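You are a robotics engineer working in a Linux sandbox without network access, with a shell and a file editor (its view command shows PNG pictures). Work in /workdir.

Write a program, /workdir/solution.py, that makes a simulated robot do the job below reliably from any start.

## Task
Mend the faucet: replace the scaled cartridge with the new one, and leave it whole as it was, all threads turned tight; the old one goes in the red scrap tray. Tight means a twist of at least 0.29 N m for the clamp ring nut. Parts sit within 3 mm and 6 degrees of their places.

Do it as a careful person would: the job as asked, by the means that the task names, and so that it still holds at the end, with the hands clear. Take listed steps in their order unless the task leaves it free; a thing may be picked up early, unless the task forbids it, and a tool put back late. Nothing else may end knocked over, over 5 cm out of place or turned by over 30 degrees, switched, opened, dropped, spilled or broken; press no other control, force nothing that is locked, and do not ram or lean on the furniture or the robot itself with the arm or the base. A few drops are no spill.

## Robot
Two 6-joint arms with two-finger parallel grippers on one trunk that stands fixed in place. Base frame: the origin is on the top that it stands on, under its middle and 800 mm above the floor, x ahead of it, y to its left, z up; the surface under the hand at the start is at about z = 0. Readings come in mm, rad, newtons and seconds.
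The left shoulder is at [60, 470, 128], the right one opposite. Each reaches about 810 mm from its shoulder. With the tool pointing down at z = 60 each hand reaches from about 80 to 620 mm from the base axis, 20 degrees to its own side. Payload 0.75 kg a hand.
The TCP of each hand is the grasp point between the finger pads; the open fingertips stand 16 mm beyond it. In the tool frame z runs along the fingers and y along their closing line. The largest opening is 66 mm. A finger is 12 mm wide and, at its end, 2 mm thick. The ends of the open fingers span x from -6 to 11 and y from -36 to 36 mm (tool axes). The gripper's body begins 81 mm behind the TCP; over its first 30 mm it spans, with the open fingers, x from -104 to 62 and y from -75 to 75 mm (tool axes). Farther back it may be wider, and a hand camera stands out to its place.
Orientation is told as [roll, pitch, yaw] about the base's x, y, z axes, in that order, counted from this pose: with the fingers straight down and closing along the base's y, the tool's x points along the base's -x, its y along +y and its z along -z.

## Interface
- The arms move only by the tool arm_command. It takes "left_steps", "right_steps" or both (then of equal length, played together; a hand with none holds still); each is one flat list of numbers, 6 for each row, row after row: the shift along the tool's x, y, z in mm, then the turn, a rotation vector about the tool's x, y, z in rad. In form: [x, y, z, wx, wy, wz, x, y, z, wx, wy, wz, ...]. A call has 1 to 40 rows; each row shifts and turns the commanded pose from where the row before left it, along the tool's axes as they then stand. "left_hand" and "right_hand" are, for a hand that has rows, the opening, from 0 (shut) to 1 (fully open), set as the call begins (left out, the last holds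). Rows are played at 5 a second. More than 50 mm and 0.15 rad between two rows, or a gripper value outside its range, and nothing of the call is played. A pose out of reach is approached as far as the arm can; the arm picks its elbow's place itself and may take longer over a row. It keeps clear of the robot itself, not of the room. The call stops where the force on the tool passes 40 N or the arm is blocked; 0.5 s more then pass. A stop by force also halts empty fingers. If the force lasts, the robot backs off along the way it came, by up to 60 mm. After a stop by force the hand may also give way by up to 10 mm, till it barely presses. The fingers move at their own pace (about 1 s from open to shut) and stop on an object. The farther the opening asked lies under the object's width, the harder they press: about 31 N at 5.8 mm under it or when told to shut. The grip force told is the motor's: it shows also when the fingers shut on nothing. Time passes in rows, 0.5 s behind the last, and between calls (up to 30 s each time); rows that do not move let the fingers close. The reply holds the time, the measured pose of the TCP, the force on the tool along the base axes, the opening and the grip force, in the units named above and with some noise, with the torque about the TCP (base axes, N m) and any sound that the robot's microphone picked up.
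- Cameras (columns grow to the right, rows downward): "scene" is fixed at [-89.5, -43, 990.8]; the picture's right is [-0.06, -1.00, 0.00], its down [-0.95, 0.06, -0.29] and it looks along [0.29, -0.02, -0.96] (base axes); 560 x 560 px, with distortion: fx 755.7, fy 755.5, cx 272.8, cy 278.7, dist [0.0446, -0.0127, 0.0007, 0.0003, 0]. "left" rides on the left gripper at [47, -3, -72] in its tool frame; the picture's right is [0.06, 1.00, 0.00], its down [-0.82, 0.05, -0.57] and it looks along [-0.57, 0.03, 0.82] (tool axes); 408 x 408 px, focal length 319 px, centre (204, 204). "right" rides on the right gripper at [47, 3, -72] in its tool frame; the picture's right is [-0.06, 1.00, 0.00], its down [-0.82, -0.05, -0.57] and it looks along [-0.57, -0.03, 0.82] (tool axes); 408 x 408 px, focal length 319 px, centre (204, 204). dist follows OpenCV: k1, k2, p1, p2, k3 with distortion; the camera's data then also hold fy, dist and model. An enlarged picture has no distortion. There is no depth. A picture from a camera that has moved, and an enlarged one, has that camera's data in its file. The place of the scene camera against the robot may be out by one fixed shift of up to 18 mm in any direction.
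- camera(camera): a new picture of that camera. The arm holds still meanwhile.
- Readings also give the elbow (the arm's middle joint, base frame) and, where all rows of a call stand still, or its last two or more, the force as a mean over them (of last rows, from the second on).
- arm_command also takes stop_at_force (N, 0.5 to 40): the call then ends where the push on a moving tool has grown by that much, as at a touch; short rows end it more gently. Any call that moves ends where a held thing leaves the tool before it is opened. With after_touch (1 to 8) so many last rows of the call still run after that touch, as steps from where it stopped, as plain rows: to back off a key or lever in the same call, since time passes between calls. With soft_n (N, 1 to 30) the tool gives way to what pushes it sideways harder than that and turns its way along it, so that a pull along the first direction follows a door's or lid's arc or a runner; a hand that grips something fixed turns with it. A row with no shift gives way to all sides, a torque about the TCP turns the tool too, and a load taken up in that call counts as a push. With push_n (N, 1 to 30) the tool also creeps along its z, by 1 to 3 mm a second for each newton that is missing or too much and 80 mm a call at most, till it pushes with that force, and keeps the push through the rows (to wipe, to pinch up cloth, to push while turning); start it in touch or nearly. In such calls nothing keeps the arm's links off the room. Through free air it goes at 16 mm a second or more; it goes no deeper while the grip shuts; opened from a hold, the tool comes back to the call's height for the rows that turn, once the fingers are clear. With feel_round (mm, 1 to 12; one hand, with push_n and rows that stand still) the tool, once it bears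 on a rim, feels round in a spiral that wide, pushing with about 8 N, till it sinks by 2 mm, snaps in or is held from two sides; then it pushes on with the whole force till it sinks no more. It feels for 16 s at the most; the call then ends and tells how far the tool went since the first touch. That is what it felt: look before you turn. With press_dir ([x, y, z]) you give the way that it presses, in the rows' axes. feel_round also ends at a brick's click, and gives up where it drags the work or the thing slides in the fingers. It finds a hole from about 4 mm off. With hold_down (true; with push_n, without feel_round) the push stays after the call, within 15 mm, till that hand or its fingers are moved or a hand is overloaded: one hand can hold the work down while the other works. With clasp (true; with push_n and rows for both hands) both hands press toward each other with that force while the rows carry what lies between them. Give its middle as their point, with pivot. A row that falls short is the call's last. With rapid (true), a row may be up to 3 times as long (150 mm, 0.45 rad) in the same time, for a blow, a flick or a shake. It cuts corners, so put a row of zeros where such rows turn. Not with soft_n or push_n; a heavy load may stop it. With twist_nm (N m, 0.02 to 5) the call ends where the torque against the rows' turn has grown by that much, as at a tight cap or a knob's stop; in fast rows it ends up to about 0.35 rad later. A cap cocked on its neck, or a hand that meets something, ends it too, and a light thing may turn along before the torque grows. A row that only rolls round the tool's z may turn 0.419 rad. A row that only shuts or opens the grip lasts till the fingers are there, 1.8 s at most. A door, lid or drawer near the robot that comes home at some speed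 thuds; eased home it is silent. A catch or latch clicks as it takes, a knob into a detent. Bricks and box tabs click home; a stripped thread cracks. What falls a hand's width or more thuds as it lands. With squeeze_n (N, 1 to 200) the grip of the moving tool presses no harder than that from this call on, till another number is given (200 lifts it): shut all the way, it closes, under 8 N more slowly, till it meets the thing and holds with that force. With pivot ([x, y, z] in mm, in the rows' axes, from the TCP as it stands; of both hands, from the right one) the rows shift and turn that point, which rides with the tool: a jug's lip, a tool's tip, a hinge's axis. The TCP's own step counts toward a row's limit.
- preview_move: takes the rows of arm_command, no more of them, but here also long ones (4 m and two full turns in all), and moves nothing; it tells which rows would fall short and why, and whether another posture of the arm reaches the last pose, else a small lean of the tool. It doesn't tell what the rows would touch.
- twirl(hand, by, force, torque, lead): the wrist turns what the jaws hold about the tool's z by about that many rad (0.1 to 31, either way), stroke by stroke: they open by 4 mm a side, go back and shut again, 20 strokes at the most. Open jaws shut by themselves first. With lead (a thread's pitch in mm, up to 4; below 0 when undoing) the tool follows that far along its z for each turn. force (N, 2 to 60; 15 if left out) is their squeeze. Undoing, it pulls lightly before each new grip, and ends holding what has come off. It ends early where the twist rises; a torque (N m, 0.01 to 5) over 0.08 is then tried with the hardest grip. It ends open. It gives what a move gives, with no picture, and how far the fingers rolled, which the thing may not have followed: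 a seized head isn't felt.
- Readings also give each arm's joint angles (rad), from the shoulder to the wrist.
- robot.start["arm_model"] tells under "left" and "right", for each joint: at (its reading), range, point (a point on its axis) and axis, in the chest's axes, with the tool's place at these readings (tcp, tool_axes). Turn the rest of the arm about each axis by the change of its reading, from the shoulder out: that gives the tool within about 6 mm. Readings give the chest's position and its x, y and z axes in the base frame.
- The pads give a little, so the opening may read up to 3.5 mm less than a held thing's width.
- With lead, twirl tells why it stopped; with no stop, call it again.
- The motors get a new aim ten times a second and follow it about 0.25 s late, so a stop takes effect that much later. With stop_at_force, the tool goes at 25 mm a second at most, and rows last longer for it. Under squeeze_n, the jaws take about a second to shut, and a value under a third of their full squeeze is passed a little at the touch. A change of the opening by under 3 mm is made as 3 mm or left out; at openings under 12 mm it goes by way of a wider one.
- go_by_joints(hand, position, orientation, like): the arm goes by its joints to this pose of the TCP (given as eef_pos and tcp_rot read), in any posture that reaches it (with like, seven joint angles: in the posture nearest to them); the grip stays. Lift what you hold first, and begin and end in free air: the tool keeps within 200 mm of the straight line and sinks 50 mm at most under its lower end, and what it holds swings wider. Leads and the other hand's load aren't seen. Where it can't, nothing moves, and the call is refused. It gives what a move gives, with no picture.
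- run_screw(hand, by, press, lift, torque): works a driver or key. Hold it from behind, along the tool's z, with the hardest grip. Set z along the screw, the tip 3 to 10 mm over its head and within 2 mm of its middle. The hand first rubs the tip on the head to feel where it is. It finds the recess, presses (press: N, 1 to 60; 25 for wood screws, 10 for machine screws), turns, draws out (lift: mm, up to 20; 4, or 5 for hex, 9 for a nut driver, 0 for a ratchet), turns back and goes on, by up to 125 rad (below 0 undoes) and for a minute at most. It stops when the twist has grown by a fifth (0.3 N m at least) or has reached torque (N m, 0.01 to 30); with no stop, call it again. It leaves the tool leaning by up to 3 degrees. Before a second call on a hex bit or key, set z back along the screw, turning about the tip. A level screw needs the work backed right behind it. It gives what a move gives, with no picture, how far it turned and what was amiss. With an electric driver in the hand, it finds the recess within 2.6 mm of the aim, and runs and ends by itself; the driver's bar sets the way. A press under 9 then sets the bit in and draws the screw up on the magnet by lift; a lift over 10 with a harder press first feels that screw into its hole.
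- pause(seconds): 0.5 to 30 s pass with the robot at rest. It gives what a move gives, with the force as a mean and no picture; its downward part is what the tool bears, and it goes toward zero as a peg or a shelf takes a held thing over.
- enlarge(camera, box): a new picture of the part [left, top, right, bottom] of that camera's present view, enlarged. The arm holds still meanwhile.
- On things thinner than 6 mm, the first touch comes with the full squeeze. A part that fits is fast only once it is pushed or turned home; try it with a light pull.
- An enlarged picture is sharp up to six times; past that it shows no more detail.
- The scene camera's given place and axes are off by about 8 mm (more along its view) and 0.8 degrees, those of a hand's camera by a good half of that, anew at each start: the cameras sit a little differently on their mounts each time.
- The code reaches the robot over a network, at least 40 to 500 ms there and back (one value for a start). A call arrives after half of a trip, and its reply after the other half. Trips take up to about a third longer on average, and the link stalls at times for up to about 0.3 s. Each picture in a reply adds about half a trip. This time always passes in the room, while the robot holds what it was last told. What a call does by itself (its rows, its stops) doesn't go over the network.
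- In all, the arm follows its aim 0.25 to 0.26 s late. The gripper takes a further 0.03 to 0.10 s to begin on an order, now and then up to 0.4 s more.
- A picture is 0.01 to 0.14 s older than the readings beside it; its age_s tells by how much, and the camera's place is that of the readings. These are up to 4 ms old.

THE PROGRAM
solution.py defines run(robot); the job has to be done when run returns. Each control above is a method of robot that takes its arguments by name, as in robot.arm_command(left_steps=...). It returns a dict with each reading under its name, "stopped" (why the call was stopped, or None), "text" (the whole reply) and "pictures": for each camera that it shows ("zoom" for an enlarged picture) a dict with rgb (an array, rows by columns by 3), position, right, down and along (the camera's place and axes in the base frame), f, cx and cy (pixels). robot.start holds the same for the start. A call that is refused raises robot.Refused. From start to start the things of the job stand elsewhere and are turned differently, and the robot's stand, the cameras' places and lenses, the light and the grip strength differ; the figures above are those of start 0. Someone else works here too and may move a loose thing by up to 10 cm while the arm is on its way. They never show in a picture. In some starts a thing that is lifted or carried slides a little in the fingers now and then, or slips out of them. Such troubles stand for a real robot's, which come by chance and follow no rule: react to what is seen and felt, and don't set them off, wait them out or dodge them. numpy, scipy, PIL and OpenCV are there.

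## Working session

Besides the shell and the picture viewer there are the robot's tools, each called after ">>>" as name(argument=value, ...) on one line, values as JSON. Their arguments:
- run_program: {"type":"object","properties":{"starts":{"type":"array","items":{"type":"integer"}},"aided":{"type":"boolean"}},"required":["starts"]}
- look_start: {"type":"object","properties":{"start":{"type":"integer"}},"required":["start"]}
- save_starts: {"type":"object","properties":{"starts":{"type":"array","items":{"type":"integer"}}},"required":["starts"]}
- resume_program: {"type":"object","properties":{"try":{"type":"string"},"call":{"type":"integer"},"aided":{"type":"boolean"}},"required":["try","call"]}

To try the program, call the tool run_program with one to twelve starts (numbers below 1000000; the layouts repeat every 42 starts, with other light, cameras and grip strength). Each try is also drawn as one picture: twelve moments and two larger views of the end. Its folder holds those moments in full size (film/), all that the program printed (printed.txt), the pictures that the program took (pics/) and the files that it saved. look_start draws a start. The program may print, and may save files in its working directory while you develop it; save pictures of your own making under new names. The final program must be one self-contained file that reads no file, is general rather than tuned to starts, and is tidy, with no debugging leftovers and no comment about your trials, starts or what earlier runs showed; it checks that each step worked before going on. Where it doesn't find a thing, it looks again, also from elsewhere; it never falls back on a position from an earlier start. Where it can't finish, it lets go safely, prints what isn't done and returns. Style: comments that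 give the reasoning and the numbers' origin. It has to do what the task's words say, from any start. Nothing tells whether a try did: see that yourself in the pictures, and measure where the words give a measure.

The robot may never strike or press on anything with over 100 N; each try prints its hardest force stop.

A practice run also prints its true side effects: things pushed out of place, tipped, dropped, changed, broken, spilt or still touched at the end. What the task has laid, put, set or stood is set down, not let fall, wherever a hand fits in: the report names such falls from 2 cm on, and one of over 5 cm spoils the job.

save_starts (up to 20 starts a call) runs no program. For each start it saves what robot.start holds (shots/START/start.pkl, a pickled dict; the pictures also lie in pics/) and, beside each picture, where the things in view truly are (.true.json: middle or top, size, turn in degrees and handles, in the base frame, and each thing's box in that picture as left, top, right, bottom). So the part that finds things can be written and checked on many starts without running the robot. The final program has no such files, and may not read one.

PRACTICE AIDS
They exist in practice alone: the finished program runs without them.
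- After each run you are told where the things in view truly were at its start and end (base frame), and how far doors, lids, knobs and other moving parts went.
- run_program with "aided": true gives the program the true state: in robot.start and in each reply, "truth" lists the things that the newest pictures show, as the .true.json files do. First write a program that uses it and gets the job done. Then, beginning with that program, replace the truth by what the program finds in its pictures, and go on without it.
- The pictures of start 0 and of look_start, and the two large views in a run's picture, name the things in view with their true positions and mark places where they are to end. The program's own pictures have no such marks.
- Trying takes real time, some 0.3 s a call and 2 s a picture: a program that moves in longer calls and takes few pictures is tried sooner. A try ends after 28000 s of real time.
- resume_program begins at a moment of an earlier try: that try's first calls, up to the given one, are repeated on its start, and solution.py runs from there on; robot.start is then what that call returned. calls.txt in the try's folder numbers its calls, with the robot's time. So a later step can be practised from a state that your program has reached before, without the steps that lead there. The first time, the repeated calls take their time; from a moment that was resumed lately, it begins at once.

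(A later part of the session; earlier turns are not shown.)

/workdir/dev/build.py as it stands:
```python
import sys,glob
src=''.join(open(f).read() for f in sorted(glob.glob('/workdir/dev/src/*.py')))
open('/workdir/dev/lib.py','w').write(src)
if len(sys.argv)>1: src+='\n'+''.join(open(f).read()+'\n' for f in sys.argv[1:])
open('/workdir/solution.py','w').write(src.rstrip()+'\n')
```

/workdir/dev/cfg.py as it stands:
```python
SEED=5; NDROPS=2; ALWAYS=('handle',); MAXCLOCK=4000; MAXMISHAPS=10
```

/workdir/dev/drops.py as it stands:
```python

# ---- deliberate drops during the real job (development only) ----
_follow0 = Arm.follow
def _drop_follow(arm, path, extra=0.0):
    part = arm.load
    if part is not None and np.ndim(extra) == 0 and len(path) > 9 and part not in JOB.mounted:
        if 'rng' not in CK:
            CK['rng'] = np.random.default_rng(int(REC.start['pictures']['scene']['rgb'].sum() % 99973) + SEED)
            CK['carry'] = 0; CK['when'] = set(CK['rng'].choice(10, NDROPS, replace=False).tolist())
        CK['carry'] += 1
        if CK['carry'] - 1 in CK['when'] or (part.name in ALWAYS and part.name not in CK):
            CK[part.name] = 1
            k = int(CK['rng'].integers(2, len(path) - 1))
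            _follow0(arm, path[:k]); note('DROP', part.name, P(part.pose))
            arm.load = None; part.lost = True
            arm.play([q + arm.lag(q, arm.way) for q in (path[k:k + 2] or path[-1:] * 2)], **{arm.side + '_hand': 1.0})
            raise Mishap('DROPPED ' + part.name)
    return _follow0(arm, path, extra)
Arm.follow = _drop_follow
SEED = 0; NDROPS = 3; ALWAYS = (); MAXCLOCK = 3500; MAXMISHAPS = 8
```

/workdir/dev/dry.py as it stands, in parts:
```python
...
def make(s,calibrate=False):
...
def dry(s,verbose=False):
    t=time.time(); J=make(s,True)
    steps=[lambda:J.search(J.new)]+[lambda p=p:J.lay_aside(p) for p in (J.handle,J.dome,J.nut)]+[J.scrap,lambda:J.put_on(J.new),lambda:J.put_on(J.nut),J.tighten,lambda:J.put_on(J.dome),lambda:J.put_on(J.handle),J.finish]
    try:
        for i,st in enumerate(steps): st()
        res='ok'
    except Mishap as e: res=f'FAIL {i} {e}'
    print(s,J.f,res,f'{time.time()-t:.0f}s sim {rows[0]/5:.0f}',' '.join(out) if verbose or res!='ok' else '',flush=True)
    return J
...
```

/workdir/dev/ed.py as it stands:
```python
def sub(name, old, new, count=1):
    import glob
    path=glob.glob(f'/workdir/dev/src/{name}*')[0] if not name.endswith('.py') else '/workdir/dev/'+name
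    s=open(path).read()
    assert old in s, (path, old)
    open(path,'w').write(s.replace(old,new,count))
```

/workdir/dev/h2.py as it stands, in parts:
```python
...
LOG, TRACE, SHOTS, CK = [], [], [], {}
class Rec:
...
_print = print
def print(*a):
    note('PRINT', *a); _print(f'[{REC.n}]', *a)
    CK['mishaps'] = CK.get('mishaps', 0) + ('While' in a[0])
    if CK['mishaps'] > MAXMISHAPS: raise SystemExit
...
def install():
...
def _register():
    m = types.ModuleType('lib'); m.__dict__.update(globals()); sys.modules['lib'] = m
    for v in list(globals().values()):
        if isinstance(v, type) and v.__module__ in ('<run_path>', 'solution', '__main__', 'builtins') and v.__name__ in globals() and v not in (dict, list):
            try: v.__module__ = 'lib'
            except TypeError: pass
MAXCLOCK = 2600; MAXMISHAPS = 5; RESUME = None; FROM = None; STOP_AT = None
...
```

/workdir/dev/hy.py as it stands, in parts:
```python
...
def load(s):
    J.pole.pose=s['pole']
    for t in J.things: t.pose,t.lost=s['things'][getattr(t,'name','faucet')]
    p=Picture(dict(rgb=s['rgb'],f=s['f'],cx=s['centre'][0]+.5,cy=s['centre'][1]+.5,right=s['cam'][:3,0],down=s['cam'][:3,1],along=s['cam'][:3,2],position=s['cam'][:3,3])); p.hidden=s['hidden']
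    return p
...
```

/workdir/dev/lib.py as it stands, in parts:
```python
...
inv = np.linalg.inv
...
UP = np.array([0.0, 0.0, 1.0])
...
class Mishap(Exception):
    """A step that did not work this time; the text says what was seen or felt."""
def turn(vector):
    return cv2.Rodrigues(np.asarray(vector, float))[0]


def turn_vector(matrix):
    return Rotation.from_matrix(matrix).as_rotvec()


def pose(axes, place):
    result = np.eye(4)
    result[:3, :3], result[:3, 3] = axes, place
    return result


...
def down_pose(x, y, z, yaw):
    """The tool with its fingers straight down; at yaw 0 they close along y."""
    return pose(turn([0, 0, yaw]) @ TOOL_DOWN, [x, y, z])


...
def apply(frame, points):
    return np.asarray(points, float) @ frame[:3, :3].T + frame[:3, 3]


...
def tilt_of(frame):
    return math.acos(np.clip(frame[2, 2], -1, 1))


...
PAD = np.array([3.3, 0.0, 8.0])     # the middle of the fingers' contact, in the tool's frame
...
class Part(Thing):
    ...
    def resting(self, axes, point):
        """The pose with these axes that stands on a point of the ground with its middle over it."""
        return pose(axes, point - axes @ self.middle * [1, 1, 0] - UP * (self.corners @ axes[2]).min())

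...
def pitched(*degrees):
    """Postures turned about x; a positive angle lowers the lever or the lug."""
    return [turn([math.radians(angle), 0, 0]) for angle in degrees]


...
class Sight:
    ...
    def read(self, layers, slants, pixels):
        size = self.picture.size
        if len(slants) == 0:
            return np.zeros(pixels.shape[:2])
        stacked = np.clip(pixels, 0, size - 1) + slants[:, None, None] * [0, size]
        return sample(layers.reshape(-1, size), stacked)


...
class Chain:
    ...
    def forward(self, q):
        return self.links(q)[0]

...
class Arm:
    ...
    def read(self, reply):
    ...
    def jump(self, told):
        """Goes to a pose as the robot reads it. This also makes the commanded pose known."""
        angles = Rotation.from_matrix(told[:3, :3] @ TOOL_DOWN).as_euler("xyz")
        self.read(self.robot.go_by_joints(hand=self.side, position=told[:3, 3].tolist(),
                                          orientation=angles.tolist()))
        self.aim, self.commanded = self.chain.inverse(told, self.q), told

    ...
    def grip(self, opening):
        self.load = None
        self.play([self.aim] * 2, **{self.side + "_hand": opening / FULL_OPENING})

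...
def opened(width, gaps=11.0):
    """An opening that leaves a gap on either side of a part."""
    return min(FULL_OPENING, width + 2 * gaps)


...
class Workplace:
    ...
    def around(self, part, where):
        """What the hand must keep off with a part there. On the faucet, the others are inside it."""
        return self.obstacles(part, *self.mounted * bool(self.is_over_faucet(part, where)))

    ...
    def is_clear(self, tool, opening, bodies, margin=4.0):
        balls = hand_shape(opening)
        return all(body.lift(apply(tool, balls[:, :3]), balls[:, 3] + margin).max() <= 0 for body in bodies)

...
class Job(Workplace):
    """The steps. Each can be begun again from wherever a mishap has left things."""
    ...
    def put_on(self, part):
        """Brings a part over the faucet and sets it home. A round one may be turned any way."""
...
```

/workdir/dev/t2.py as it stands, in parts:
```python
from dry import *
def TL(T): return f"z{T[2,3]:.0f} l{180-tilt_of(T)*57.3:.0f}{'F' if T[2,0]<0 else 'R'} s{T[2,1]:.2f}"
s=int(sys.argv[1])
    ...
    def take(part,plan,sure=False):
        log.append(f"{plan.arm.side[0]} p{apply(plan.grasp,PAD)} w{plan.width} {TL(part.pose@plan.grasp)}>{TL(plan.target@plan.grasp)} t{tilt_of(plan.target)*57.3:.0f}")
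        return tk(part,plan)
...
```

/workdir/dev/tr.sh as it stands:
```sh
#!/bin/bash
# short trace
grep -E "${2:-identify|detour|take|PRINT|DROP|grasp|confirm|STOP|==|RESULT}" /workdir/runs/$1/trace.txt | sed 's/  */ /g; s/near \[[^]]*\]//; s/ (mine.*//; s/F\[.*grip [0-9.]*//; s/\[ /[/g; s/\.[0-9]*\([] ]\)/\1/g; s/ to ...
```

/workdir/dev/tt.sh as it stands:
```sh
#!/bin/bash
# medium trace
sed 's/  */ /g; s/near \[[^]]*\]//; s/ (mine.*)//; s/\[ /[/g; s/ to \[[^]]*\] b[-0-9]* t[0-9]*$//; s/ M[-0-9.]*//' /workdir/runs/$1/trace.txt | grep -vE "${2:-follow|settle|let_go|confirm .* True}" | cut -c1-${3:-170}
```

>>> run_program(starts=[6006,6017,6034,6036,6039,6015], aided=true)

```text
start 6006: the program ran to its end; ended at 1149 s after 537 calls; force stops 0; side effects: none; picture: runs/051_start6006/film.png
truly, at the start (base frame, mm): new cartridge middle [44.0, 85.0, 17.0], turned 93.0 degrees; dome cover middle [200.0, 0.0, 102.0], turned -90.0 degrees; faucet handle middle [200.0, -34.0, 136.0], turned -90.0 degrees; scrap top [300.0, -230.0, 13.0], turned -90.0 degrees; faucet body middle [200.0, -28.0, 52.0], turned -90.0 degrees; faucet leaflet middle [483.0, -10.0, 133.0], turned -90.0 degrees; blue work board middle [240.0, -10.0, 13.0], turned -90.0 degrees; red scrap tray middle [300.0, -230.0, 23.0], turned -90.0 degrees; measuring jug middle [470.0, 320.0, 73.0], turned 140.0 degrees; new toilet roll middle [510.0, -320.0, 57.0], turned 0.0 degrees; check stamp middle [400.0, -410.0, 35.0], turned -90.0 degrees
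truly, at the end (base frame, mm): clamp ring nut middle [200.0, 1.0, 98.0], turned -153.0 degrees; dome cover middle [200.0, 1.0, 102.0], turned -91.0 degrees; faucet handle middle [200.0, -33.0, 136.0], turned -91.0 degrees; scaled cartridge middle [302.0, -228.0, 50.0], turned -91.0 degrees; scrap top [300.0, -229.0, 13.0], turned -90.0 degrees; check stamp middle [400.0, -410.0, 35.0], turned -90.0 degrees; cleaning check card middle [230.0, -490.0, 0.0], turned -88.0 degrees; measuring jug middle [470.0, 320.0, 73.0], turned 140.0 degrees; red scrap tray middle [300.0, -229.0, 23.0], turned -90.0 degrees; night light middle [575.0, -510.0, 163.0], turned -90.0 degrees; ink pad middle [414.0, -575.0, 7.0], turned 0.0 degrees; new toilet roll middle [510.0, -320.0, 57.0], turned 0.0 degrees; ink pad lid middle [485.0, -575.0, 2.0], turned to 180.0 degrees (shut 0.0, open 180.0)
truly, parts that move: ink pad lid turns from 0 (shut) to 180 (open) degrees: 180 at the start, 180 to 180 on the way, 180 at the end
[64] While trying to take off the handle: DROPPED handle.
[283] While trying to put in the new cartridge: DROPPED new cartridge.
[300] While trying to put in the new cartridge: DROPPED new cartridge.
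[468] The nut is tight: 0.39 N m after 3.1 turns.
[537] The faucet is mended.

start 6017: the program ran to its end; ended at 965 s after 485 calls; force stops 0; side effects: none; picture: runs/051_start6017/film.png
truly, at the start (base frame, mm): new cartridge middle [340.0, 166.0, 46.0], turned 139.0 degrees; dome cover middle [250.0, 100.0, 102.0], turned -90.0 degrees; faucet handle middle [250.0, 66.0, 136.0], turned -90.0 degrees; scrap top [350.0, -130.0, 13.0], turned -90.0 degrees; faucet body middle [250.0, 72.0, 52.0], turned -90.0 degrees; red scrap tray middle [350.0, -130.0, 23.0], turned -90.0 degrees; blue work board middle [290.0, 90.0, 13.0], turned -90.0 degrees; measuring jug middle [520.0, 420.0, 73.0], turned 140.0 degrees; faucet leaflet middle [533.0, 90.0, 133.0], turned -90.0 degrees; new toilet roll middle [560.0, -220.0, 57.0], turned 0.0 degrees; cleaning check card middle [280.0, -390.0, 0.0], turned -88.0 degrees
truly, at the end (base frame, mm): dome cover middle [250.0, 100.0, 102.0], turned -89.0 degrees; faucet handle middle [250.0, 66.0, 136.0], turned -90.0 degrees; scaled cartridge middle [352.0, -127.0, 50.0], turned -90.0 degrees; scrap top [350.0, -130.0, 13.0], turned -90.0 degrees; cleaning check card middle [280.0, -390.0, 0.0], turned -88.0 degrees; check stamp middle [450.0, -310.0, 35.0], turned -90.0 degrees; ink pad middle [464.0, -475.0, 7.0], turned 0.0 degrees; ink pad lid middle [535.0, -475.0, 2.0], turned to 180.0 degrees (shut 0.0, open 180.0); red scrap tray middle [350.0, -130.0, 23.0], turned -90.0 degrees; faucet body middle [250.0, 71.0, 52.0], turned -90.0 degrees; new toilet roll middle [560.0, -220.0, 57.0], turned 0.0 degrees; blue work board middle [290.0, 90.0, 13.0], turned -90.0 degrees
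truly, parts that move: ink pad lid turns from 0 (shut) to 180 (open) degrees: 180 at the start, 180 to 180 on the way, 180 at the end; glass cleaner spray trigger turns from 0 (shut) to 20 (open) degrees: -0 at the start, -0 to -0 on the way, -0 at the end; bathroom cleaner spray trigger turns from 0 (shut) to 20 (open) degrees: -0 at the start, -0 to -0 on the way, -0 at the end
[62] While trying to take off the handle: DROPPED handle.
[224] While trying to put in the new cartridge: the new cartridge slipped out of the fingers.
[270] While trying to put on the clamp ring nut: DROPPED clamp ring nut.
[409] The nut is tight: 0.39 N m after 3.1 turns.
[485] The faucet is mended.

start 6034: the program ran to its end; ended at 1810 s after 715 calls; force stops 0; side effects: none; picture: runs/051_start6034/film.png
truly, at the start (base frame, mm): new cartridge middle [60.0, 51.0, 18.0], turned 71.0 degrees; dome cover middle [200.0, 0.0, 102.0], turned -90.0 degrees; faucet handle middle [200.0, -34.0, 136.0], turned -90.0 degrees; scrap top [300.0, -230.0, 13.0], turned -90.0 degrees; red scrap tray middle [300.0, -230.0, 23.0], turned -90.0 degrees; faucet body middle [200.0, -28.0, 52.0], turned -90.0 degrees; blue work board middle [240.0, -10.0, 13.0], turned -90.0 degrees; faucet leaflet middle [483.0, -10.0, 133.0], turned -90.0 degrees; new toilet roll middle [510.0, -320.0, 57.0], turned 0.0 degrees; check stamp middle [400.0, -410.0, 35.0], turned -90.0 degrees; measuring jug middle [470.0, 320.0, 73.0], turned 140.0 degrees; cleaning check card middle [230.0, -490.0, 0.0], turned -88.0 degrees; night light middle [575.0, -510.0, 163.0], turned -90.0 degrees
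truly, at the end (base frame, mm): dome cover middle [199.0, 4.0, 102.0], turned -89.0 degrees; faucet handle middle [200.0, -29.0, 136.0], turned -90.0 degrees; scaled cartridge middle [302.0, -228.0, 50.0], turned -89.0 degrees; scrap top [301.0, -230.0, 13.0], turned -90.0 degrees; cleaning check card middle [230.0, -490.0, 0.0], turned -88.0 degrees; check stamp middle [400.0, -410.0, 35.0], turned -90.0 degrees; measuring jug middle [470.0, 320.0, 73.0], turned 140.0 degrees; red scrap tray middle [301.0, -230.0, 23.0], turned -90.0 degrees; night light middle [575.0, -510.0, 163.0], turned -90.0 degrees; ink pad middle [414.0, -575.0, 7.0], turned 0.0 degrees; new toilet roll middle [510.0, -320.0, 57.0], turned 0.0 degrees; ink pad lid middle [485.0, -575.0, 2.0], turned to 180.0 degrees (shut 0.0, open 180.0)
truly, parts that move: ink pad lid turns from 0 (shut) to 180 (open) degrees: 180 at the start, 180 to 180 on the way, 180 at the end
[64] While trying to take off the handle: DROPPED handle.
[92] While trying to take off the handle: DROPPED handle.
[285] While trying to take off the clamp ring nut: the clamp ring nut slipped out of the fingers.
[323] While trying to take off the clamp ring nut: the clamp ring nut slipped out of the fingers.
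[364] While trying to take off the clamp ring nut: DROPPED clamp ring nut.
[646] The nut is tight: 0.45 N m after 3.1 turns.
[715] The faucet is mended.

start 6036: the program ran to its end; ended at 1334 s after 565 calls; force stops 0; side effects: none; picture: runs/051_start6036/film.png
truly, at the start (base frame, mm): new cartridge middle [263.0, 45.0, 46.0], turned -13.0 degrees; dome cover middle [250.0, -50.0, 102.0], turned -90.0 degrees; faucet handle middle [250.0, -84.0, 136.0], turned -90.0 degrees; scrap top [350.0, -280.0, 13.0], turned -90.0 degrees; faucet body middle [250.0, -78.0, 52.0], turned -90.0 degrees; blue work board middle [290.0, -60.0, 13.0], turned -90.0 degrees; red scrap tray middle [350.0, -280.0, 23.0], turned -90.0 degrees; faucet leaflet middle [533.0, -60.0, 133.0], turned -90.0 degrees; check stamp middle [450.0, -460.0, 35.0], turned -90.0 degrees; new toilet roll middle [560.0, -370.0, 57.0], turned 0.0 degrees; measuring jug middle [520.0, 270.0, 73.0], turned 140.0 degrees; cleaning check card middle [280.0, -540.0, 0.0], turned -88.0 degrees
truly, at the end (base frame, mm): dome cover middle [250.0, -50.0, 102.0], turned -98.0 degrees; faucet handle middle [250.0, -84.0, 136.0], turned -90.0 degrees; scaled cartridge middle [351.0, -278.0, 50.0], turned -90.0 degrees; scrap top [351.0, -280.0, 13.0], turned -90.0 degrees; cleaning check card middle [280.0, -540.0, 0.0], turned -88.0 degrees; red scrap tray middle [351.0, -280.0, 23.0], turned -90.0 degrees; check stamp middle [450.0, -460.0, 35.0], turned -90.0 degrees; measuring jug middle [520.0, 270.0, 73.0], turned 140.0 degrees; new toilet roll middle [560.0, -370.0, 57.0], turned 0.0 degrees; ink pad middle [464.0, -625.0, 7.0], turned 0.0 degrees; faucet body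 middle [250.0, -79.0, 52.0], turned -90.0 degrees; ink pad lid middle [535.0, -625.0, 2.0], turned to 180.0 degrees (shut 0.0, open 180.0)
truly, parts that move: ink pad lid turns from 0 (shut) to 180 (open) degrees: 180 at the start, 180 to 180 on the way, 180 at the end
[66] While trying to take off the handle: DROPPED handle.
[106] While trying to take off the handle: DROPPED handle.
[192] While trying to take off the handle: DROPPED handle.
[500] The nut is tight: 0.51 N m after 3.1 turns.
[565] The faucet is mended.

start 6039: the program ran to its end; ended at 1265 s after 445 calls; force stops 0; side effects: none; picture: runs/051_start6039/film.png
truly, at the start (base frame, mm): new cartridge middle [56.0, 55.0, 16.0], turned 75.0 degrees; dome cover middle [200.0, -50.0, 102.0], turned -90.0 degrees; faucet handle middle [200.0, -84.0, 136.0], turned -90.0 degrees; scrap top [300.0, -280.0, 13.0], turned -90.0 degrees; bathroom cleaner spray trigger middle [423.0, 535.0, 225.0], turned to -0.0 degrees (shut 0.0, open 20.0); glass cleaner spray trigger middle [463.0, 415.0, 225.0], turned to -0.0 degrees (shut 0.0, open 20.0); bathroom cleaner spray middle [460.0, 535.0, 135.0], turned 0.0 degrees; glass cleaner spray middle [500.0, 415.0, 135.0], turned 0.0 degrees; mug middle [300.0, 470.0, 48.0], turned 0.0 degrees; red scrap tray middle [300.0, -280.0, 23.0], turned -90.0 degrees; measuring jug middle [470.0, 270.0, 73.0], turned 140.0 degrees; new toilet roll middle [510.0, -370.0, 57.0], turned 0.0 degrees; faucet leaflet middle [483.0, -60.0, 133.0], turned -90.0 degrees; check stamp middle [400.0, -460.0, 35.0], turned -90.0 degrees; faucet body middle [200.0, -78.0, 52.0], turned -90.0 degrees; sponge middle [270.0, 670.0, 16.0]
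truly, at the end (base frame, mm): new cartridge middle [63.0, -18.0, 18.0], turned 177.0 degrees; clamp ring nut middle [323.0, 13.0, 20.0], turned -155.0 degrees; dome cover middle [171.0, -247.0, 27.0], turned 17.0 degrees; faucet handle middle [307.0, -113.0, 22.0], turned -90.0 degrees; scaled cartridge middle [301.0, -279.0, 50.0], turned -90.0 degrees; scrap top [301.0, -280.0, 13.0], turned -90.0 degrees; faucet body middle [200.0, -78.0, 52.0], turned -90.0 degrees; blue work board middle [240.0, -60.0, 13.0], turned -90.0 degrees; glass cleaner spray trigger middle [463.0, 415.0, 225.0], turned to -0.0 degrees (shut 0.0, open 20.0); mug middle [300.0, 470.0, 48.0], turned 0.0 degrees; bathroom cleaner spray middle [460.0, 535.0, 135.0], turned 0.0 degrees; glass cleaner spray middle [500.0, 415.0, 135.0], turned 0.0 degrees; red scrap tray middle [301.0, -280.0, 23.0], turned -90.0 degrees; measuring jug middle [470.0, 270.0, 73.0], turned 140.0 degrees; sponge middle [270.0, 670.0, 16.0]; faucet leaflet middle [483.0, -60.0, 133.0], turned -90.0 degrees
truly, parts that move: bathroom cleaner spray trigger turns from 0 (shut) to 20 (open) degrees: -0 at the start, -0 to -0 on the way, -0 at the end; glass cleaner spray trigger turns from 0 (shut) to 20 (open) degrees: -0 at the start, -0 to -0 on the way, -0 at the end; ink pad lid turns from 0 (shut) to 180 (open) degrees: 180 at the start, 180 to 180 on the way, 180 at the end
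[63] While trying to take off the handle: DROPPED handle.
[82] While trying to take off the handle: the handle slipped out of the fingers.
[142] While trying to take off the dome cover: DROPPED dome cover.
[348] While trying to put in the new cartridge: DROPPED new cartridge.
[365] While trying to put in the new cartridge: the right arm was stopped: a pose was out of its reach.
[387] While trying to put in the new cartridge: the right arm was stopped: a pose was out of its reach.
[398] While trying to put in the new cartridge: the right arm was stopped: a pose was out of its reach.
[410] While trying to put in the new cartridge: the right arm was stopped: a pose was out of its reach.
[422] While trying to put in the new cartridge: the right arm was stopped: a pose was out of its reach.
[434] While trying to put in the new cartridge: the right arm was stopped: a pose was out of its reach.
[445] While trying to put in the new cartridge: the right arm was stopped: a pose was out of its reach.

start 6015: the program ran to its end; ended at 930 s after 468 calls; force stops 0; side effects: none; picture: runs/051_start6015/film.png
truly, at the start (base frame, mm): new cartridge middle [159.0, 211.0, 46.0], turned -167.0 degrees; dome cover middle [250.0, 50.0, 102.0], turned -90.0 degrees; faucet handle middle [250.0, 16.0, 136.0], turned -90.0 degrees; scrap top [350.0, -180.0, 13.0], turned -90.0 degrees; red scrap tray middle [350.0, -180.0, 23.0], turned -90.0 degrees; faucet body middle [250.0, 22.0, 52.0], turned -90.0 degrees; faucet leaflet middle [533.0, 40.0, 133.0], turned -90.0 degrees; blue work board middle [290.0, 40.0, 13.0], turned -90.0 degrees; new toilet roll middle [560.0, -270.0, 57.0], turned 0.0 degrees; check stamp middle [450.0, -360.0, 35.0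], turned -90.0 degrees; measuring jug middle [520.0, 370.0, 73.0], turned 140.0 degrees; cleaning check card middle [280.0, -440.0, 0.0], turned -88.0 degrees
truly, at the end (base frame, mm): dome cover middle [250.0, 50.0, 102.0], turned -90.0 degrees; faucet handle middle [250.0, 17.0, 136.0], turned -90.0 degrees; scaled cartridge middle [352.0, -177.0, 50.0], turned -90.0 degrees; scrap top [350.0, -180.0, 13.0], turned -90.0 degrees; cleaning check card middle [280.0, -440.0, 0.0], turned -88.0 degrees; check stamp middle [450.0, -360.0, 35.0], turned -90.0 degrees; measuring jug middle [520.0, 370.0, 73.0], turned 140.0 degrees; ink pad middle [464.0, -525.0, 7.0], turned 0.0 degrees; red scrap tray middle [350.0, -180.0, 23.0], turned -90.0 degrees; ink pad lid middle [535.0, -525.0, 2.0], turned to 180.0 degrees (shut 0.0, open 180.0); new toilet roll middle [560.0, -270.0, 57.0], turned 0.0 degrees
truly, parts that move: ink pad lid turns from 0 (shut) to 180 (open) degrees: 180 at the start, 180 to 180 on the way, 180 at the end
[65] While trying to take off the handle: DROPPED handle.
[234] While trying to put in the new cartridge: DROPPED new cartridge.
[403] The nut is tight: 0.41 N m after 3.1 turns.
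[468] The faucet is mended.
```

```bash
cd /workdir; dev/tt.sh 051_start6039 "XXX" 170 | awk '$1>=340' | head -70; python3 - <<'EOF'
import pickle,re
L=pickle.load(open('runs/051_start6039/log.pkl','rb'))
for e in L:
    t=e['r'].get('text','')
    if 'out of reach' in t: print(e['n'], e['r']['right_eef_pos'], e['r']['right_tcp_rot'], [l for l in t.split('\n') if 'reach' in l][0][:330])
EOF
```

```text
 345 915 settle [-1.2 -0.2 -0.4] r [-44.4 114.7 36.3] y16 l32.7 w56.1 F[0.5 1.4 -1.2]
 346 917 take new cartridge True r [-43.5 114.8 36.8] y16 l32.9 w33.2 F[0.2 3.6 0. ] grip 33.0
 347 921 DROP new cartridge [-22.8 48.8 130.5] b-54 t73
 348 922 PRINT While trying to put in the new cartridge: DROPPED new cartridge.
 350 932 follow 37 miss [-1.8 -0.3 -0.5] r [57.2 -385.1 292.6] y89 l0.0 w66.0 F[2.9 1.8 2.7]
 351 932 == put_on_new
 352 941 follow 38 miss [-1.7 -0.3 0. ] r [-23.9 45. 125. ] y-144 l0.1 w66.0 F[-0.3 -0.6 2.3]
 354 949 follow 30 miss [0.6 -0.3 -0.4] r [-12.8 -13.8 159.6] y133 l0.2 w66.0 F[2.7 10.6 1.5]
 356 954 follow 20 miss [-0.6 -0.6 -0.6] r [-73.3 -0.1 124.4] y47 l0.0 w66.0 F[1.6 0.8 3.7]
 358 960 follow 19 miss [-2. 0.9 -2.4] r [-94.6 57.5 157.6] y-36 l0.2 w66.0 F[0.5 -2.1 1.9]
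 359 960 identify new cartridge 4  q0.47 w277 9s [-134.9 69.1 16.1] b-3 t89 | true c[-137. 32. 18.] b-93 t90
 361 979 follow 40 miss [0.1 0.5 -0.3] r [-66.1 85. 189.7] y-144 l0.1 w66.0 F[-2.3 -4.8 -1.7]
 363 986 follow 26 miss [0. -0. -2.] r [-77.4 -32.4 188. ] y133 l0.4 w66.0 F[0. 1. 2.3]
 365 990 PRINT While trying to put in the new cartridge: the right arm was stopped: a pose was out of its reach.
 367 999 follow 34 miss [-1.2 1.7 -3.4] r [57.7 -383.2 289.7] y89 l0.4 w66.0 F[-4.4 1.2 -4.8]
 368 1000 == put_on_new
 369 1009 follow 38 miss [-0.7 -1.2 0.2] r [-23. 44.1 125.2] y-144 l0.2 w66.0 F[0.4 0.8 3.2]
 371 1016 follow 30 miss [0.4 -0.7 0.8] r [-13. -14.2 160.8] y133 l0.3 w66.0 F[3.2 9.8 2.2]
 373 1022 follow 20 miss [-1.3 -0.7 -1. ] r [-74. -0.1 124. ] y47 l0.2 w66.0 F[0.8 1.8 2.3]
 375 1027 follow 19 miss [-1. 0.5 0.4] r [-93.6 57.1 160.4] y-36 l0.1 w66.0 F[-0.3 1.7 3.5]
 376 1027 identify new cartridge 4  q0.46 w297 9s [-134.8 68.7 16.5] b178 t89 | true c[-137. 32. 18.] b-93 t90
 378 1046 follow 40 miss [0.3 -0.6 0.3] r [-66.5 82.7 190.3] y-144 l0.3 w66.0 F[-1.5 -10.8 -4. ]
 380 1053 follow 26 miss [1.2 -1.5 -3.7] r [-76.6 -33.1 186.3] y133 l0.4 w66.0 F[-1.1 -1.5 0.8]
 382 1058 follow 18 miss [-0.8 1. -0.5] r [-197.3 -30.7 189.5] y47 l0.1 w66.0 F[1.5 -7.4 -1.6]
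 383 1058 identify new cartridge 7  q0.41 w478 16s [-134.8 69.1 16.3] b178 t89 | true c[-137. 32. 18.] b-93 t90
 383 1058 detour new cartridge to [-58.8 -145.4 9. ] b-90 t0 leans [-132.3 29.3 24.1] y87 l43.5 [-62.7 -137.9 48.7] y118 l56.2
 384 1083 follow 23 miss [1.6 -2.5 -0.9] r [-109.2 -4.3 63.1] y87 l42.9 w66.0 F[1.4 1.6 3. ]
 385 1083 confirm new cartridge True q0.51 [-132.8 68.6 16.3] b178 t89 | true c[-137. 32. 18.] b-93 t90
 387 1086 PRINT While trying to put in the new cartridge: the right arm was stopped: a pose was out of its reach.
 387 1086 let_go r [-117.8 8.5 44.1] y87 l43.1 w45.9 F[-0.9 -5.1 3.4]
 390 1092 follow 6 miss [-0.7 1.5 -0.9] r [-97.5 -21.4 82.9] y87 l42.8 w66.0 F[2.1 7.7 -2.8]
 392 1101 follow 34 miss [1.1 3. -2.1] r [60. -381.8 291. ] y90 l0.6 w66.0 F[-4.6 -0.7 -4.7]
 393 1102 == put_on_new
 393 1102 detour new cartridge to [-58.8 -145.4 9. ] b-90 t0 leans [-132.4 23.4 21. ] y-93 l43.5 [-61. -141.1 54.2] y-63 l56.2
 395 1116 follow 51 miss [-0.9 -0.5 -2.1] r [-111.9 -8.3 58.8] y-93 l43.2 w66.0 F[0.5 1.3 3.2]
 396 1116 confirm new cartridge True q0.47 [-132.9 68.2 16.3] b178 t89 | true c[-137. 32. 18.] b-93 t90
 398 1119 PRINT While trying to put in the new cartridge: the right arm was stopped: a pose was out of its reach.
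 398 1119 let_go r [-120.2 3.8 42.7] y-93 l42.9 w45.9 F[-1.8 -5.7 2.8]
 401 1124 follow 6 miss [-0.6 1.9 -1.7] r [-99.6 -24.7 81.9] y-93 l43.2 w66.0 F[2.7 7.2 -3.4]
 404 1138 follow 50 miss [1.8 1.1 -3.8] r [60.8 -383.7 289.3] y89 l0.6 w66.0 F[-3.6 0.3 -3.1]
 405 1138 == put_on_new
 405 1138 detour new cartridge to [-58.8 -145.4 9. ] b-90 t0 leans [-132.6 23. 21. ] y-93 l43.5 [-61. -141.1 54.2] y-63 l56.2
 407 1153 follow 51 miss [-0.8 -0.8 -2.2] r [-112.1 -8.9 58.7] y-93 l43.0 w66.0 F[1. 1.5 3.7]
 408 1153 confirm new cartridge True q0.48 [-133. 68.3 16.3] b178 t89 | true c[-137. 32. 18.] b-93 t90
 410 1156 PRINT While trying to put in the new cartridge: the right arm was stopped: a pose was out of its reach.
 410 1156 let_go r [-120.4 2.8 42. ] y-93 l42.7 w45.9 F[-0.1 -5.7 3.5]
 413 1162 follow 6 miss [-0.9 1.3 -0.4] r [-100.5 -26.1 82.3] y-93 l43.0 w66.0 F[2.3 7.1 -3.4]
 416 1174 follow 50 miss [-0.1 0.7 -4.7] r [58.9 -384.2 288.4] y90 l0.7 w66.0 F[-4. 0.7 -5.4]
 417 1175 == put_on_new
 417 1175 detour new cartridge to [-58.8 -145.4 9. ] b-90 t0 leans [-132.8 23.1 21. ] y-93 l43.5 [-61. -141.1 54.2] y-63 l56.2
 419 1192 follow 51 miss [-0.6 -1. -2.7] r [-112. -9.1 58.1] y-93 l43.2 w66.0 F[0.4 1.9 2.6]
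 420 1192 confirm new cartridge True q0.49 [-133. 68.1 16.3] b178 t89 | true c[-137. 32. 18.] b-93 t90
 422 1195 PRINT While trying to put in the new cartridge: the right arm was stopped: a pose was out of its reach.
 422 1195 let_go r [-119.9 3.4 41.2] y-93 l43.0 w45.9 F[-2.1 -6.5 2.7]
 425 1200 follow 6 miss [-1.8 0.3 -1.3] r [-101.6 -26.9 80.7] y-93 l42.8 w66.0 F[1.5 6.9 -3.8]
 428 1213 follow 50 miss [2. 3.7 -3. ] r [60.9 -381.1 290.1] y90 l0.4 w66.0 F[-4.5 0.9 -5.6]
 429 1214 == put_on_new
 429 1214 detour new cartridge to [-58.8 -145.4 9. ] b-90 t0 leans [-132.8 22.9 21. ] y-93 l43.5 [-61. -141.1 54.2] y-63 l56.2
 431 1229 follow 51 miss [-0.2 -0.7 -2.3] r [-111.6 -9.1 58.6] y-94 l43.0 w66.0 F[1.6 0.3 2.3]
 432 1229 confirm new cartridge True q0.48 [-132.9 68.3 16.3] b177 t89 | true c[-137. 32. 18.] b-93 t90
 434 1232 PRINT While trying to put in the new cartridge: the right arm was stopped: a pose was out of its reach.
 434 1232 let_go r [-120. 2.8 42.1] y-93 l42.9 w45.9 F[-1. -6.2 1.5]
 437 1238 follow 6 miss [0. 1.3 -1.8] r [-99.1 -26.4 80.9] y-93 l43.0 w66.0 F[2.5 7.3 -2.8]
 440 1250 follow 50 miss [1.2 1.3 -3.4] r [60.1 -383.5 289.7] y89 l0.8 w66.0 F[-2.9 -0.4 -2.8]
 441 1251 == put_on_new
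 441 1251 detour new cartridge to [-58.8 -145.4 9. ] b-90 t0 leans [-130.7 28.5 24.1] y87 l43.5 [-62.6 -137.9 48.7] y117 l56.2
 442 1262 follow 36 miss [-0.6 -0.9 -2.6] r [-109.9 -3.6 61.4] y86 l43.1 w66.0 F[0.6 -0.2 3.2]
 443 1262 confirm new cartridge True q0.52 [-133. 68.6 16.3] b178 t89 | true c[-137. 32. 18.] b-93 t90
 445 1265 PRINT While trying to put in the new cartridge: the right arm was stopped: a pose was out of its reach.
 445 1265 cpu 241
365 [3.6, -78.7, 189.0] [-0.011, -0.03, 0.843] right hand out of reach, approached as far as the arm can: row 17 (row 17: the arm would meet the robot's body; short by 3.0 mm and 0.035 rad)
387 [76.6, -40.2, 40.7] [0.588, -0.474, 1.223] right hand out of reach, approached as far as the arm can: row 4 (row 4: the arm would meet the robot's body; short by 7.0 mm and 0.0 rad)
398 [74.2, -45.0, 39.3] [-0.588, 0.468, -1.911] right hand out of reach, approached as far as the arm can: row 4 (row 4: the arm would meet the robot's body; short by 8.0 mm and 0.0 rad)
410 [74.0, -46.0, 38.6] [-0.581, 0.47, -1.911] right hand out of reach, approached as far as the arm can: row 4 (row 4: the arm would meet the robot's body; short by 8.0 mm and 0.0 rad)
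422 [74.5, -45.4, 37.8] [-0.587, 0.473, -1.918] right hand out of reach, approached as far as the arm can: row 4 (row 4: the arm would meet the robot's body; short by 7.0 mm and 0.0 rad)
434 [74.4, -46.0, 38.7] [-0.585, 0.473, -1.918] right hand out of reach, approached as far as the arm can: row 4 (row 4: the arm would meet the robot's body; short by 7.0 mm and 0.0 rad)
445 [76.6, -40.1, 42.2] [0.583, -0.471, 1.229] right hand out of reach, approached as far as the arm can: row 3 (row 3: the arm would meet the robot's body; short by 3.0 mm and 0.0 rad)
```

```bash
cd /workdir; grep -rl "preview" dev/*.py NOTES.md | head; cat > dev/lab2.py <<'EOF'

FROM=('051_start6039','put_on_new'); MAXCLOCK=4000; MAXMISHAPS=50
def run(robot):
    global REC,RESUME
    _register(); n,RESUME=pickle.load(open(f'/workdir/runs/{FROM[0]}/ck_{FROM[1]}.pkl','rb')); CK['on']=True
    REC=Rec(robot,n); install(); J=Job(REC); out=[]
    try:
        for a in J.arms:
            a.load=None; a.read(robot.start); a.jump(a.chain.forward(a.q)); a.parked=True
        a=J.arms[1]
        def rows(T0,Ts):
            r=[]
            for T in Ts:
                d=inv(T0)@T; r+=[*d[:3,3],*turn_vector(d[:3,:3])]; T0=T
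            return r
        for width in (66,30):
            a.grip(width)
            for yaw in (0,90,180,-90):
                Y=math.radians(yaw)
                a.jump(down_pose(220,-160,200,Y if yaw!=180 else 2.6))
                for z in (16,60,130):
                    for lean in (0,22,45):
                        for az in (-20,):
                            d=np.array([math.cos(math.radians(az)),math.sin(math.radians(az)),0])
                            R=turn(np.cross(UP,d)*math.radians(lean))@down_pose(0,0,0,Y+math.radians(az))[:3,:3]
                            Ts=[pose(R,d*r+UP*z) for r in (220,180,140,110,80,50,30)]
                            r=robot.preview_move(right_steps=rows(a.commanded,Ts))
                            out.append((width,yaw,z,lean,az,Ts,r['text'],{k:v for k,v in r.items() if k not in('pictures','truth')}))
    except SystemExit: pass
    except Exception: _print(traceback.format_exc()[-900:])
    finally: pickle.dump(out,open('out.pkl','wb'))
EOF
python3 dev/build.py dev/h2.py dev/lab2.py; grep -n "" runs/051_start6039/calls.txt | sed -n '392,394p' | cut -c1-150
```

```text
392:392 1100.7 s arm_command
393:393 1101.5 s go_by_joints
394:394 1112.6 s arm_command
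```

>>> resume_program(try="051_start6039", call=393, aided=true)

```text
start 6039: the program ran to its end; ended at 1138 s after 84 calls; force stops 0; side effects: none; picture: runs/052_start6039/film.png
truly, at the start (base frame, mm): new cartridge middle [56.0, 55.0, 16.0], turned 75.0 degrees; dome cover middle [200.0, -50.0, 102.0], turned -90.0 degrees; faucet handle middle [200.0, -84.0, 136.0], turned -90.0 degrees; scrap top [300.0, -280.0, 13.0], turned -90.0 degrees; bathroom cleaner spray trigger middle [423.0, 535.0, 225.0], turned to -0.0 degrees (shut 0.0, open 20.0); glass cleaner spray trigger middle [463.0, 415.0, 225.0], turned to -0.0 degrees (shut 0.0, open 20.0); bathroom cleaner spray middle [460.0, 535.0, 135.0], turned 0.0 degrees; glass cleaner spray middle [500.0, 415.0, 135.0], turned 0.0 degrees; mug middle [300.0, 470.0, 48.0], turned 0.0 degrees; red scrap tray middle [300.0, -280.0, 23.0], turned -90.0 degrees; measuring jug middle [470.0, 270.0, 73.0], turned 140.0 degrees; new toilet roll middle [510.0, -370.0, 57.0], turned 0.0 degrees; faucet leaflet middle [483.0, -60.0, 133.0], turned -90.0 degrees; check stamp middle [400.0, -460.0, 35.0], turned -90.0 degrees; faucet body middle [200.0, -78.0, 52.0], turned -90.0 degrees; sponge middle [270.0, 670.0, 16.0]
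truly, at the end (base frame, mm): new cartridge middle [63.0, -18.0, 18.0], turned 177.0 degrees; clamp ring nut middle [323.0, 13.0, 20.0], turned -155.0 degrees; dome cover middle [171.0, -247.0, 27.0], turned 17.0 degrees; faucet handle middle [307.0, -113.0, 22.0], turned -90.0 degrees; faucet body middle [200.0, -78.0, 52.0], turned -90.0 degrees; blue work board middle [240.0, -60.0, 13.0], turned -90.0 degrees; glass cleaner spray trigger middle [463.0, 415.0, 225.0], turned to -0.0 degrees (shut 0.0, open 20.0); red scrap tray middle [301.0, -280.0, 23.0], turned -90.0 degrees; mug middle [300.0, 470.0, 48.0], turned 0.0 degrees; faucet leaflet middle [483.0, -60.0, 133.0], turned -90.0 degrees; bathroom cleaner spray middle [460.0, 535.0, 135.0], turned 0.0 degrees; glass cleaner spray middle [500.0, 415.0, 135.0], turned 0.0 degrees; sponge middle [270.0, 670.0, 16.0]; measuring jug middle [470.0, 270.0, 73.0], turned 140.0 degrees; new toilet roll middle [510.0, -370.0, 57.0], turned 0.0 degrees; check stamp middle [400.0, -460.0, 35.0], turned -90.0 degrees
truly, parts that move: bathroom cleaner spray trigger turns from 0 (shut) to 20 (open) degrees: -0 at the start, -0 to -0 on the way, -0 at the end; glass cleaner spray trigger turns from 0 (shut) to 20 (open) degrees: -0 at the start, -0 to -0 on the way, -0 at the end; ink pad lid turns from 0 (shut) to 180 (open) degrees: 180 at the start, 180 to 180 on the way, 180 at the end
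```

```bash
cd /workdir; python3 - <<'EOF'
import pickle,re
O=pickle.load(open('runs/052_start6039/out.pkl','rb'))
print(O[0][6][:900]); print([k for k in O[0][7]])
for w,yaw,z,lean,az,Ts,t,r in O:
    m=re.findall(r"row (\d+): ([^;]*); short by ([\d.]+) mm and ([\d.]+)",t)
    rs=(220,180,140,110,80,50,30)
    print(w,yaw,z,lean,' '.join(f"{rs[int(a)-1]}+{float(c):.0f}{'B' if 'body' in b else '?'}" for a,b,c,d in m), end=' | ' if lean!=45 else '\n')
EOF
```

```text
right hand would fall short: row 5, 6, 7 (row 5: the arm would meet the robot's body; short by 10.0 mm and 0.0 rad; no clear posture reaches the last pose from here)
['stopped', 'text', 'right hand would fall short']
66 0 16 0 80+10B | 66 0 16 22 30+20B | 66 0 16 45 30+17B
66 0 60 0 50+17B | 66 0 60 22 50+7B | 66 0 60 45 50+5B
66 0 130 0 30+14B | 66 0 130 22  | 66 0 130 45 
66 90 16 0 80+28B | 66 90 16 22 80+12B | 66 90 16 45 80+10B
66 90 60 0 80+11B | 66 90 60 22 50+22B | 66 90 60 45 50+20B
66 90 130 0 50+11B | 66 90 130 22 30+20B | 66 90 130 45 30+12B
66 180 16 0 110+13B | 66 180 16 22 50+17B | 66 180 16 45 30+13B
66 180 60 0 80+30B | 66 180 60 22 30+23B | 66 180 60 45 50+5B
66 180 130 0 80+9B | 66 180 130 22  | 66 180 130 45 
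66 -90 16 0 220+22? | 66 -90 16 22 80+12B | 66 -90 16 45 80+10B
66 -90 60 0 220+21? | 66 -90 60 22 50+29? | 66 -90 60 45 50+20B
66 -90 130 0 220+14? | 66 -90 130 22 110+11? | 66 -90 130 45 30+12B
30 0 16 0 80+10B | 30 0 16 22 50+10B | 30 0 16 45 50+8B
30 0 60 0 50+17B | 30 0 60 22 50+16B | 30 0 60 45 50+14B
30 0 130 0 30+14B | 30 0 130 22  | 30 0 130 45 
30 90 16 0 80+27B | 30 90 16 22 50+27B | 30 90 16 45 50+23B
30 90 60 0 50+32B | 30 90 60 22 50+7B | 30 90 60 45 50+8B
30 90 130 0 50+11B | 30 90 130 22 30+5B | 30 90 130 45 30+4B
30 180 16 0 110+13B | 30 180 16 22 50+17B | 30 180 16 45 50+4B
30 180 60 0 80+30B | 30 180 60 22 50+11B | 30 180 60 45 50+14B
30 180 130 0 80+9B | 30 180 130 22  | 30 180 130 45 
30 -90 16 0 220+22? | 30 -90 16 22 50+27B | 30 -90 16 45 50+23B
30 -90 60 0 220+21? | 30 -90 60 22 50+29? | 30 -90 60 45 50+8B
30 -90 130 0 220+14? | 30 -90 130 22 110+11? | 30 -90 130 45 30+4B
```

```bash
cd /workdir/dev; export OMP_NUM_THREADS=1; cat > e11.py <<'EOF'
from ed import sub
sub('55', '''        scarce may the fingers open less widely and brush what is next to the part."""
''', '''        scarce may the fingers open less widely and brush what is next to the part. The robot will not
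        let them near its pole, whose place is known only roughly, so each failed grip widens the berth."""
''')
sub('55', """                    if self.is_clear(start @ grasp, opened(width, gaps), bodies, margin)]
""", """                    if self.is_clear(start @ grasp, opened(width, gaps), bodies, margin)
                    and self.is_clear(start @ grasp, opened(width, gaps), [self.pole], berth)]
""")
sub('55', """        bodies, reached = self.around(part, start), []
""", """        bodies, reached, berth = self.around(part, start), [], min(4 * len(self.failed), 12) - 2
""")
EOF
python3 e11.py; cd ..; python3 dev/build.py; cd dev; cat > t4.py <<'EOF'
from dry import *
def TL(T): return f"z{T[2,3]:.0f} l{180-tilt_of(T)*57.3:.0f}{'F' if T[2,0]<0 else 'R'} s{T[2,1]:.2f}"
rng=np.random.default_rng(0)
for s,az,spin in ((33,-16,0),(33,-16,40),(33,0,20),(33,30,30),(33,-45,10),(0,20,45),(0,60,15),(30,-10,35)):
  for nf in (2,):
    J=make(s); h=J.new; t=time.time(); J.mounted.clear()
    for p in (J.handle,J.dome,J.nut,J.old): p.pose=None; p.lost=True
    a=math.radians(az); c=apply(J.pole.pose,[68*math.cos(a),68*math.sin(a),0]); c[2]=0
    h.pose=h.resting(turn([0,0,a+(math.pi if rng.random()<.5 else 0)])@pitched(90)[0]@turn([0,0,math.radians(spin+180)]),c)
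    J.failed=[np.eye(4)]*nf
    tk=J.take; log=[]
    def take(part,plan,sure=False):
        log.append(f"{plan.arm.side[0]} p{apply(plan.grasp,PAD)} w{plan.width} {TL(part.pose@plan.grasp)}>{TL(plan.target@plan.grasp)} t{tilt_of(plan.target)*57.3:.0f}")
        return tk(part,plan)
    J.take=take
    try: J.put_on(h); res='ok'
    except Mishap as e: res=str(e)
    print(s,az,spin,nf,res,f'{time.time()-t:.0f}s',' | '.join(log),flush=True)
EOF
timeout 560 python3 t4.py 2>&1 | cut -c1-260
```

```text
33 -16 0 2 no arm can take the new cartridge where it should go 13s 
33 -16 40 2 ok 6s r p[ 0.  0. 65.] w8 z22 l45R s0.64>z80 l67F s0.00 t0 | r p[ 0.  0. 65.] w8 z82 l-0R s0.00>z134 l-0R s0.00 t0
33 0 20 2 ok 6s l p[ 0.  0. 65.] w8 z26 l30F s-0.34>z74 l67R s0.00 t0 | r p[ 0.  0. 65.] w8 z82 l-0R s0.00>z134 l-0R s0.00 t0
33 30 30 2 ok 18s r p[ 0.  0. 65.] w8 z25 l32F s0.50>z34 l32F s-0.50 t90 | r p[ 0.  0. 38.] w34 z31 l34R s-0.00>z54 l56F s0.00 t0 | r p[ 0.  0. 65.] w8 z82 l-0R s0.00>z134 l-0R s0.00 t0
33 -45 10 2 ok 7s r p[ 0.  0. 65.] w8 z25 l57F s-0.17>z79 l34R s0.00 t0 | r p[ 0.  0. 65.] w8 z82 l-0R s0.00>z134 l-0R s0.00 t0
0 20 45 2 ok 20s l p[ 0.  0. 65.] w8 z23 l46R s0.71>z33 l32R s0.50 t90 | l p[ 0.  0. 65.] w8 z31 l44R s-0.50>z81 l56F s0.00 t0 | l p[ 0.  0. 65.] w8 z82 l-0R s0.00>z134 l-0R s0.00 t0
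0 60 15 2 no arm can take the new cartridge where it should go 10s 
30 -10 35 2 no arm can take the new cartridge where it should go 8s 
```

```bash
cd /workdir/dev; python3 - <<'EOF'
from ed import sub
sub('55', """        raise Mishap("no arm can take the %s where it should go" % part.name)
""", """        self.failed.clear()     # they may have ruled out too much
        raise Mishap("no arm can take the %s where it should go" % part.name)
""")
EOF
cd ..; dev/tr.sh 051_start6034 "identify|detour|take|PRINT|DROP|grasp|False|STOP" 135 | grep -v "slide" | awk '$1<470' | head -64
```

```text
 47 144 identify new cartridge 3  q0 w275 5s [-107 36 18] b72 t89 | true c[-140 51 18] b161 t90
 56 174 take handle True r [-0 2 141] y90 l0 w34 
 63 184 DROP handle [25 -8 153] b-1 t1
 64 185 PRINT While trying to take off the handle: DROPPED handle.
 75 221 identify handle 4  q0 w269 50s [118 -81 27] b-109 t90 | true c[90 -57 29] b-109 t90
 84 279 identify handle 8  q0 w561 87s [117 -81 27] b-109 t89 | true c[90 -57 29] b-109 t90
 84 279 detour handle to [26 165 21 ] b-78 t42 leans [95 -56 36] y-19 l14 [-3 165 38] y12 l49.0
 90 320 take handle True r [96 -54 35] y-20 l14 w8 
 91 323 DROP handle [108 -52 132 ] b-105 t84
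 92 324 PRINT While trying to take off the handle: DROPPED handle.
 103 360 identify handle 4  q0 w313 36s [121 -7 32] b82 t167 | true c[86 -2 27] b-98 t167
 113 425 identify handle 8  q0 w532 69s [121 -6 31] b82 t166 | true c[86 -2 27] b-98 t167
 113 425 detour handle to [26 175 26] b-54 t90 leans [123 -2 38] y-97 l53 [30 169 31] y-54 l33.7
 119 468 take handle True l [121 -3 39] y-98 l53 w34 
 121 476 grasp handle q0 step [0 -0 0 -0 -0 0 ] | true c[-5 167 45] b-55 t91
 139 512 identify handle 4  q0 w267 17s [27 175 27] b-54 t86 | true c[-7 166 23] b-54 t90
 139 512 detour handle to [24 178 21 ] b-56 t42 leans [-7 169 33] y37 l6 [-3 165 38] y34 l48.0
 148 551 take handle True l [-8 169 32] y37 l6 w8 
 150 555 grasp handle q0 step [0 0 0 0 0 0] | true c[-5 165 50] b-50 t43
 173 596 identify handle 4  q0 w359 17s [27 174 15] b-69 t17 | true c[-6 161 17] b-67 t16
 182 630 take handle True l [18 173 32] y-135 l9 w34 
 184 636 grasp handle q0 step [0 -1 -0 -1 -0 3] | true c[111 -64 42] b0 t2
 203 664 take dome cover True l [1 -2 104] y-60 l0 w54 
 211 676 grasp dome cover q0 step [0 -0 1 -0 -0 0 ] | true c[10 143 44] b0 t0
 229 702 take clamp ring nut True l [1 -3 105] y-60 l0 w48 
 285 845 STOPPED stopped in row 7 (left hand): the held thing left the tool; the commanded pose is now the measured one
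 285 845 PRINT While trying to take off the clamp ring nut: the clamp ring nut slipped out of the fingers.
 301 897 identify clamp ring nut 4  q0 w387 6s [-0 -0 95] b2 t11 | true c[-1 2 106] b-33 t11
 310 930 identify clamp ring nut 8  q0 w713 10s [-0 -0 95] b-0 t11 | true c[-1 2 106] b-33 t11
 322 971 take clamp ring nut True l [-1 0 115] y-63 l11 w48 
 323 974 STOPPED stopped in row 9 (left hand): the held thing left the tool; the commanded pose is now the measured one
 323 974 PRINT While trying to take off the clamp ring nut: the clamp ring nut slipped out of the fingers.
 338 1020 identify clamp ring nut 4  q0 w350 5s [-0 0 92] b0 t1 | true c[0 0 102] b-37 t0
 347 1055 identify clamp ring nut 7  q0 w660 9s [-0 0 92] b3 t1 | true c[0 0 102] b-37 t0
 362 1099 take clamp ring nut True l [0 -2 115] y-57 l0 w48 
 363 1101 DROP clamp ring nut [-0 0 130] b3 t1
 364 1102 PRINT While trying to take off the clamp ring nut: DROPPED clamp ring nut.
 376 1144 identify clamp ring nut 4  q0 w367 6s [-1 3 96] b3 t10 | true c[-1 3 106] b-36 t10
 385 1178 identify clamp ring nut 8  q0 w729 10s [-1 4 96] b-5 t10 | true c[-1 3 106] b-36 t10
 393 1214 take clamp ring nut True l [-0 -0 114] y-63 l5 w48 
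 395 1219 grasp clamp ring nut q0 step [0 -0 0 -0 -0 0 ] | true c[127 79 37] b-42 t1
 415 1258 take scaled cartridge True r [-1 7 132] y91 l0 w8 
 426 1275 grasp scaled cartridge q0 step [0 0 0 0 0 -0 ] | true c[100 -229 69] b1 t0
 437 1289 detour new cartridge to [135 203 26] b71 t90 leans [-121 42 27 ] y161 l11 [121 208 35] y161 l12.0
 445 1320 take new cartridge True l [-120 42 26] y162 l12 w33 
 447 1327 grasp new cartridge q0 step [-2 0 0 -0 -1 0] | true c[102 216 45] b161 t91
 463 1360 identify new cartridge 3  q0 w310 5s [135 199 27] b71 t90 | true c[103 211 28] b160 t90
 463 1360 detour new cartridge to [98 176 9 ] b32 t0 leans [93 214 32] y160 l33 [97 171 54] y70 l56.2
```

```bash
cd /workdir; rm -rf dev/src_v4; cp -r dev/src dev/src_v4; echo "SEED=11; NDROPS=3; ALWAYS=(); MAXCLOCK=4000; MAXMISHAPS=12" > dev/cfg.py; python3 dev/build.py dev/h2.py dev/drops.py dev/cfg.py; python3 -c "import solution"; python3 -c "print([(s,s%42) for s in (6053,6065,6074,6077,6082,6088)])"
```

```text
[(6053, 5), (6065, 17), (6074, 26), (6077, 29), (6082, 34), (6088, 40)]
```

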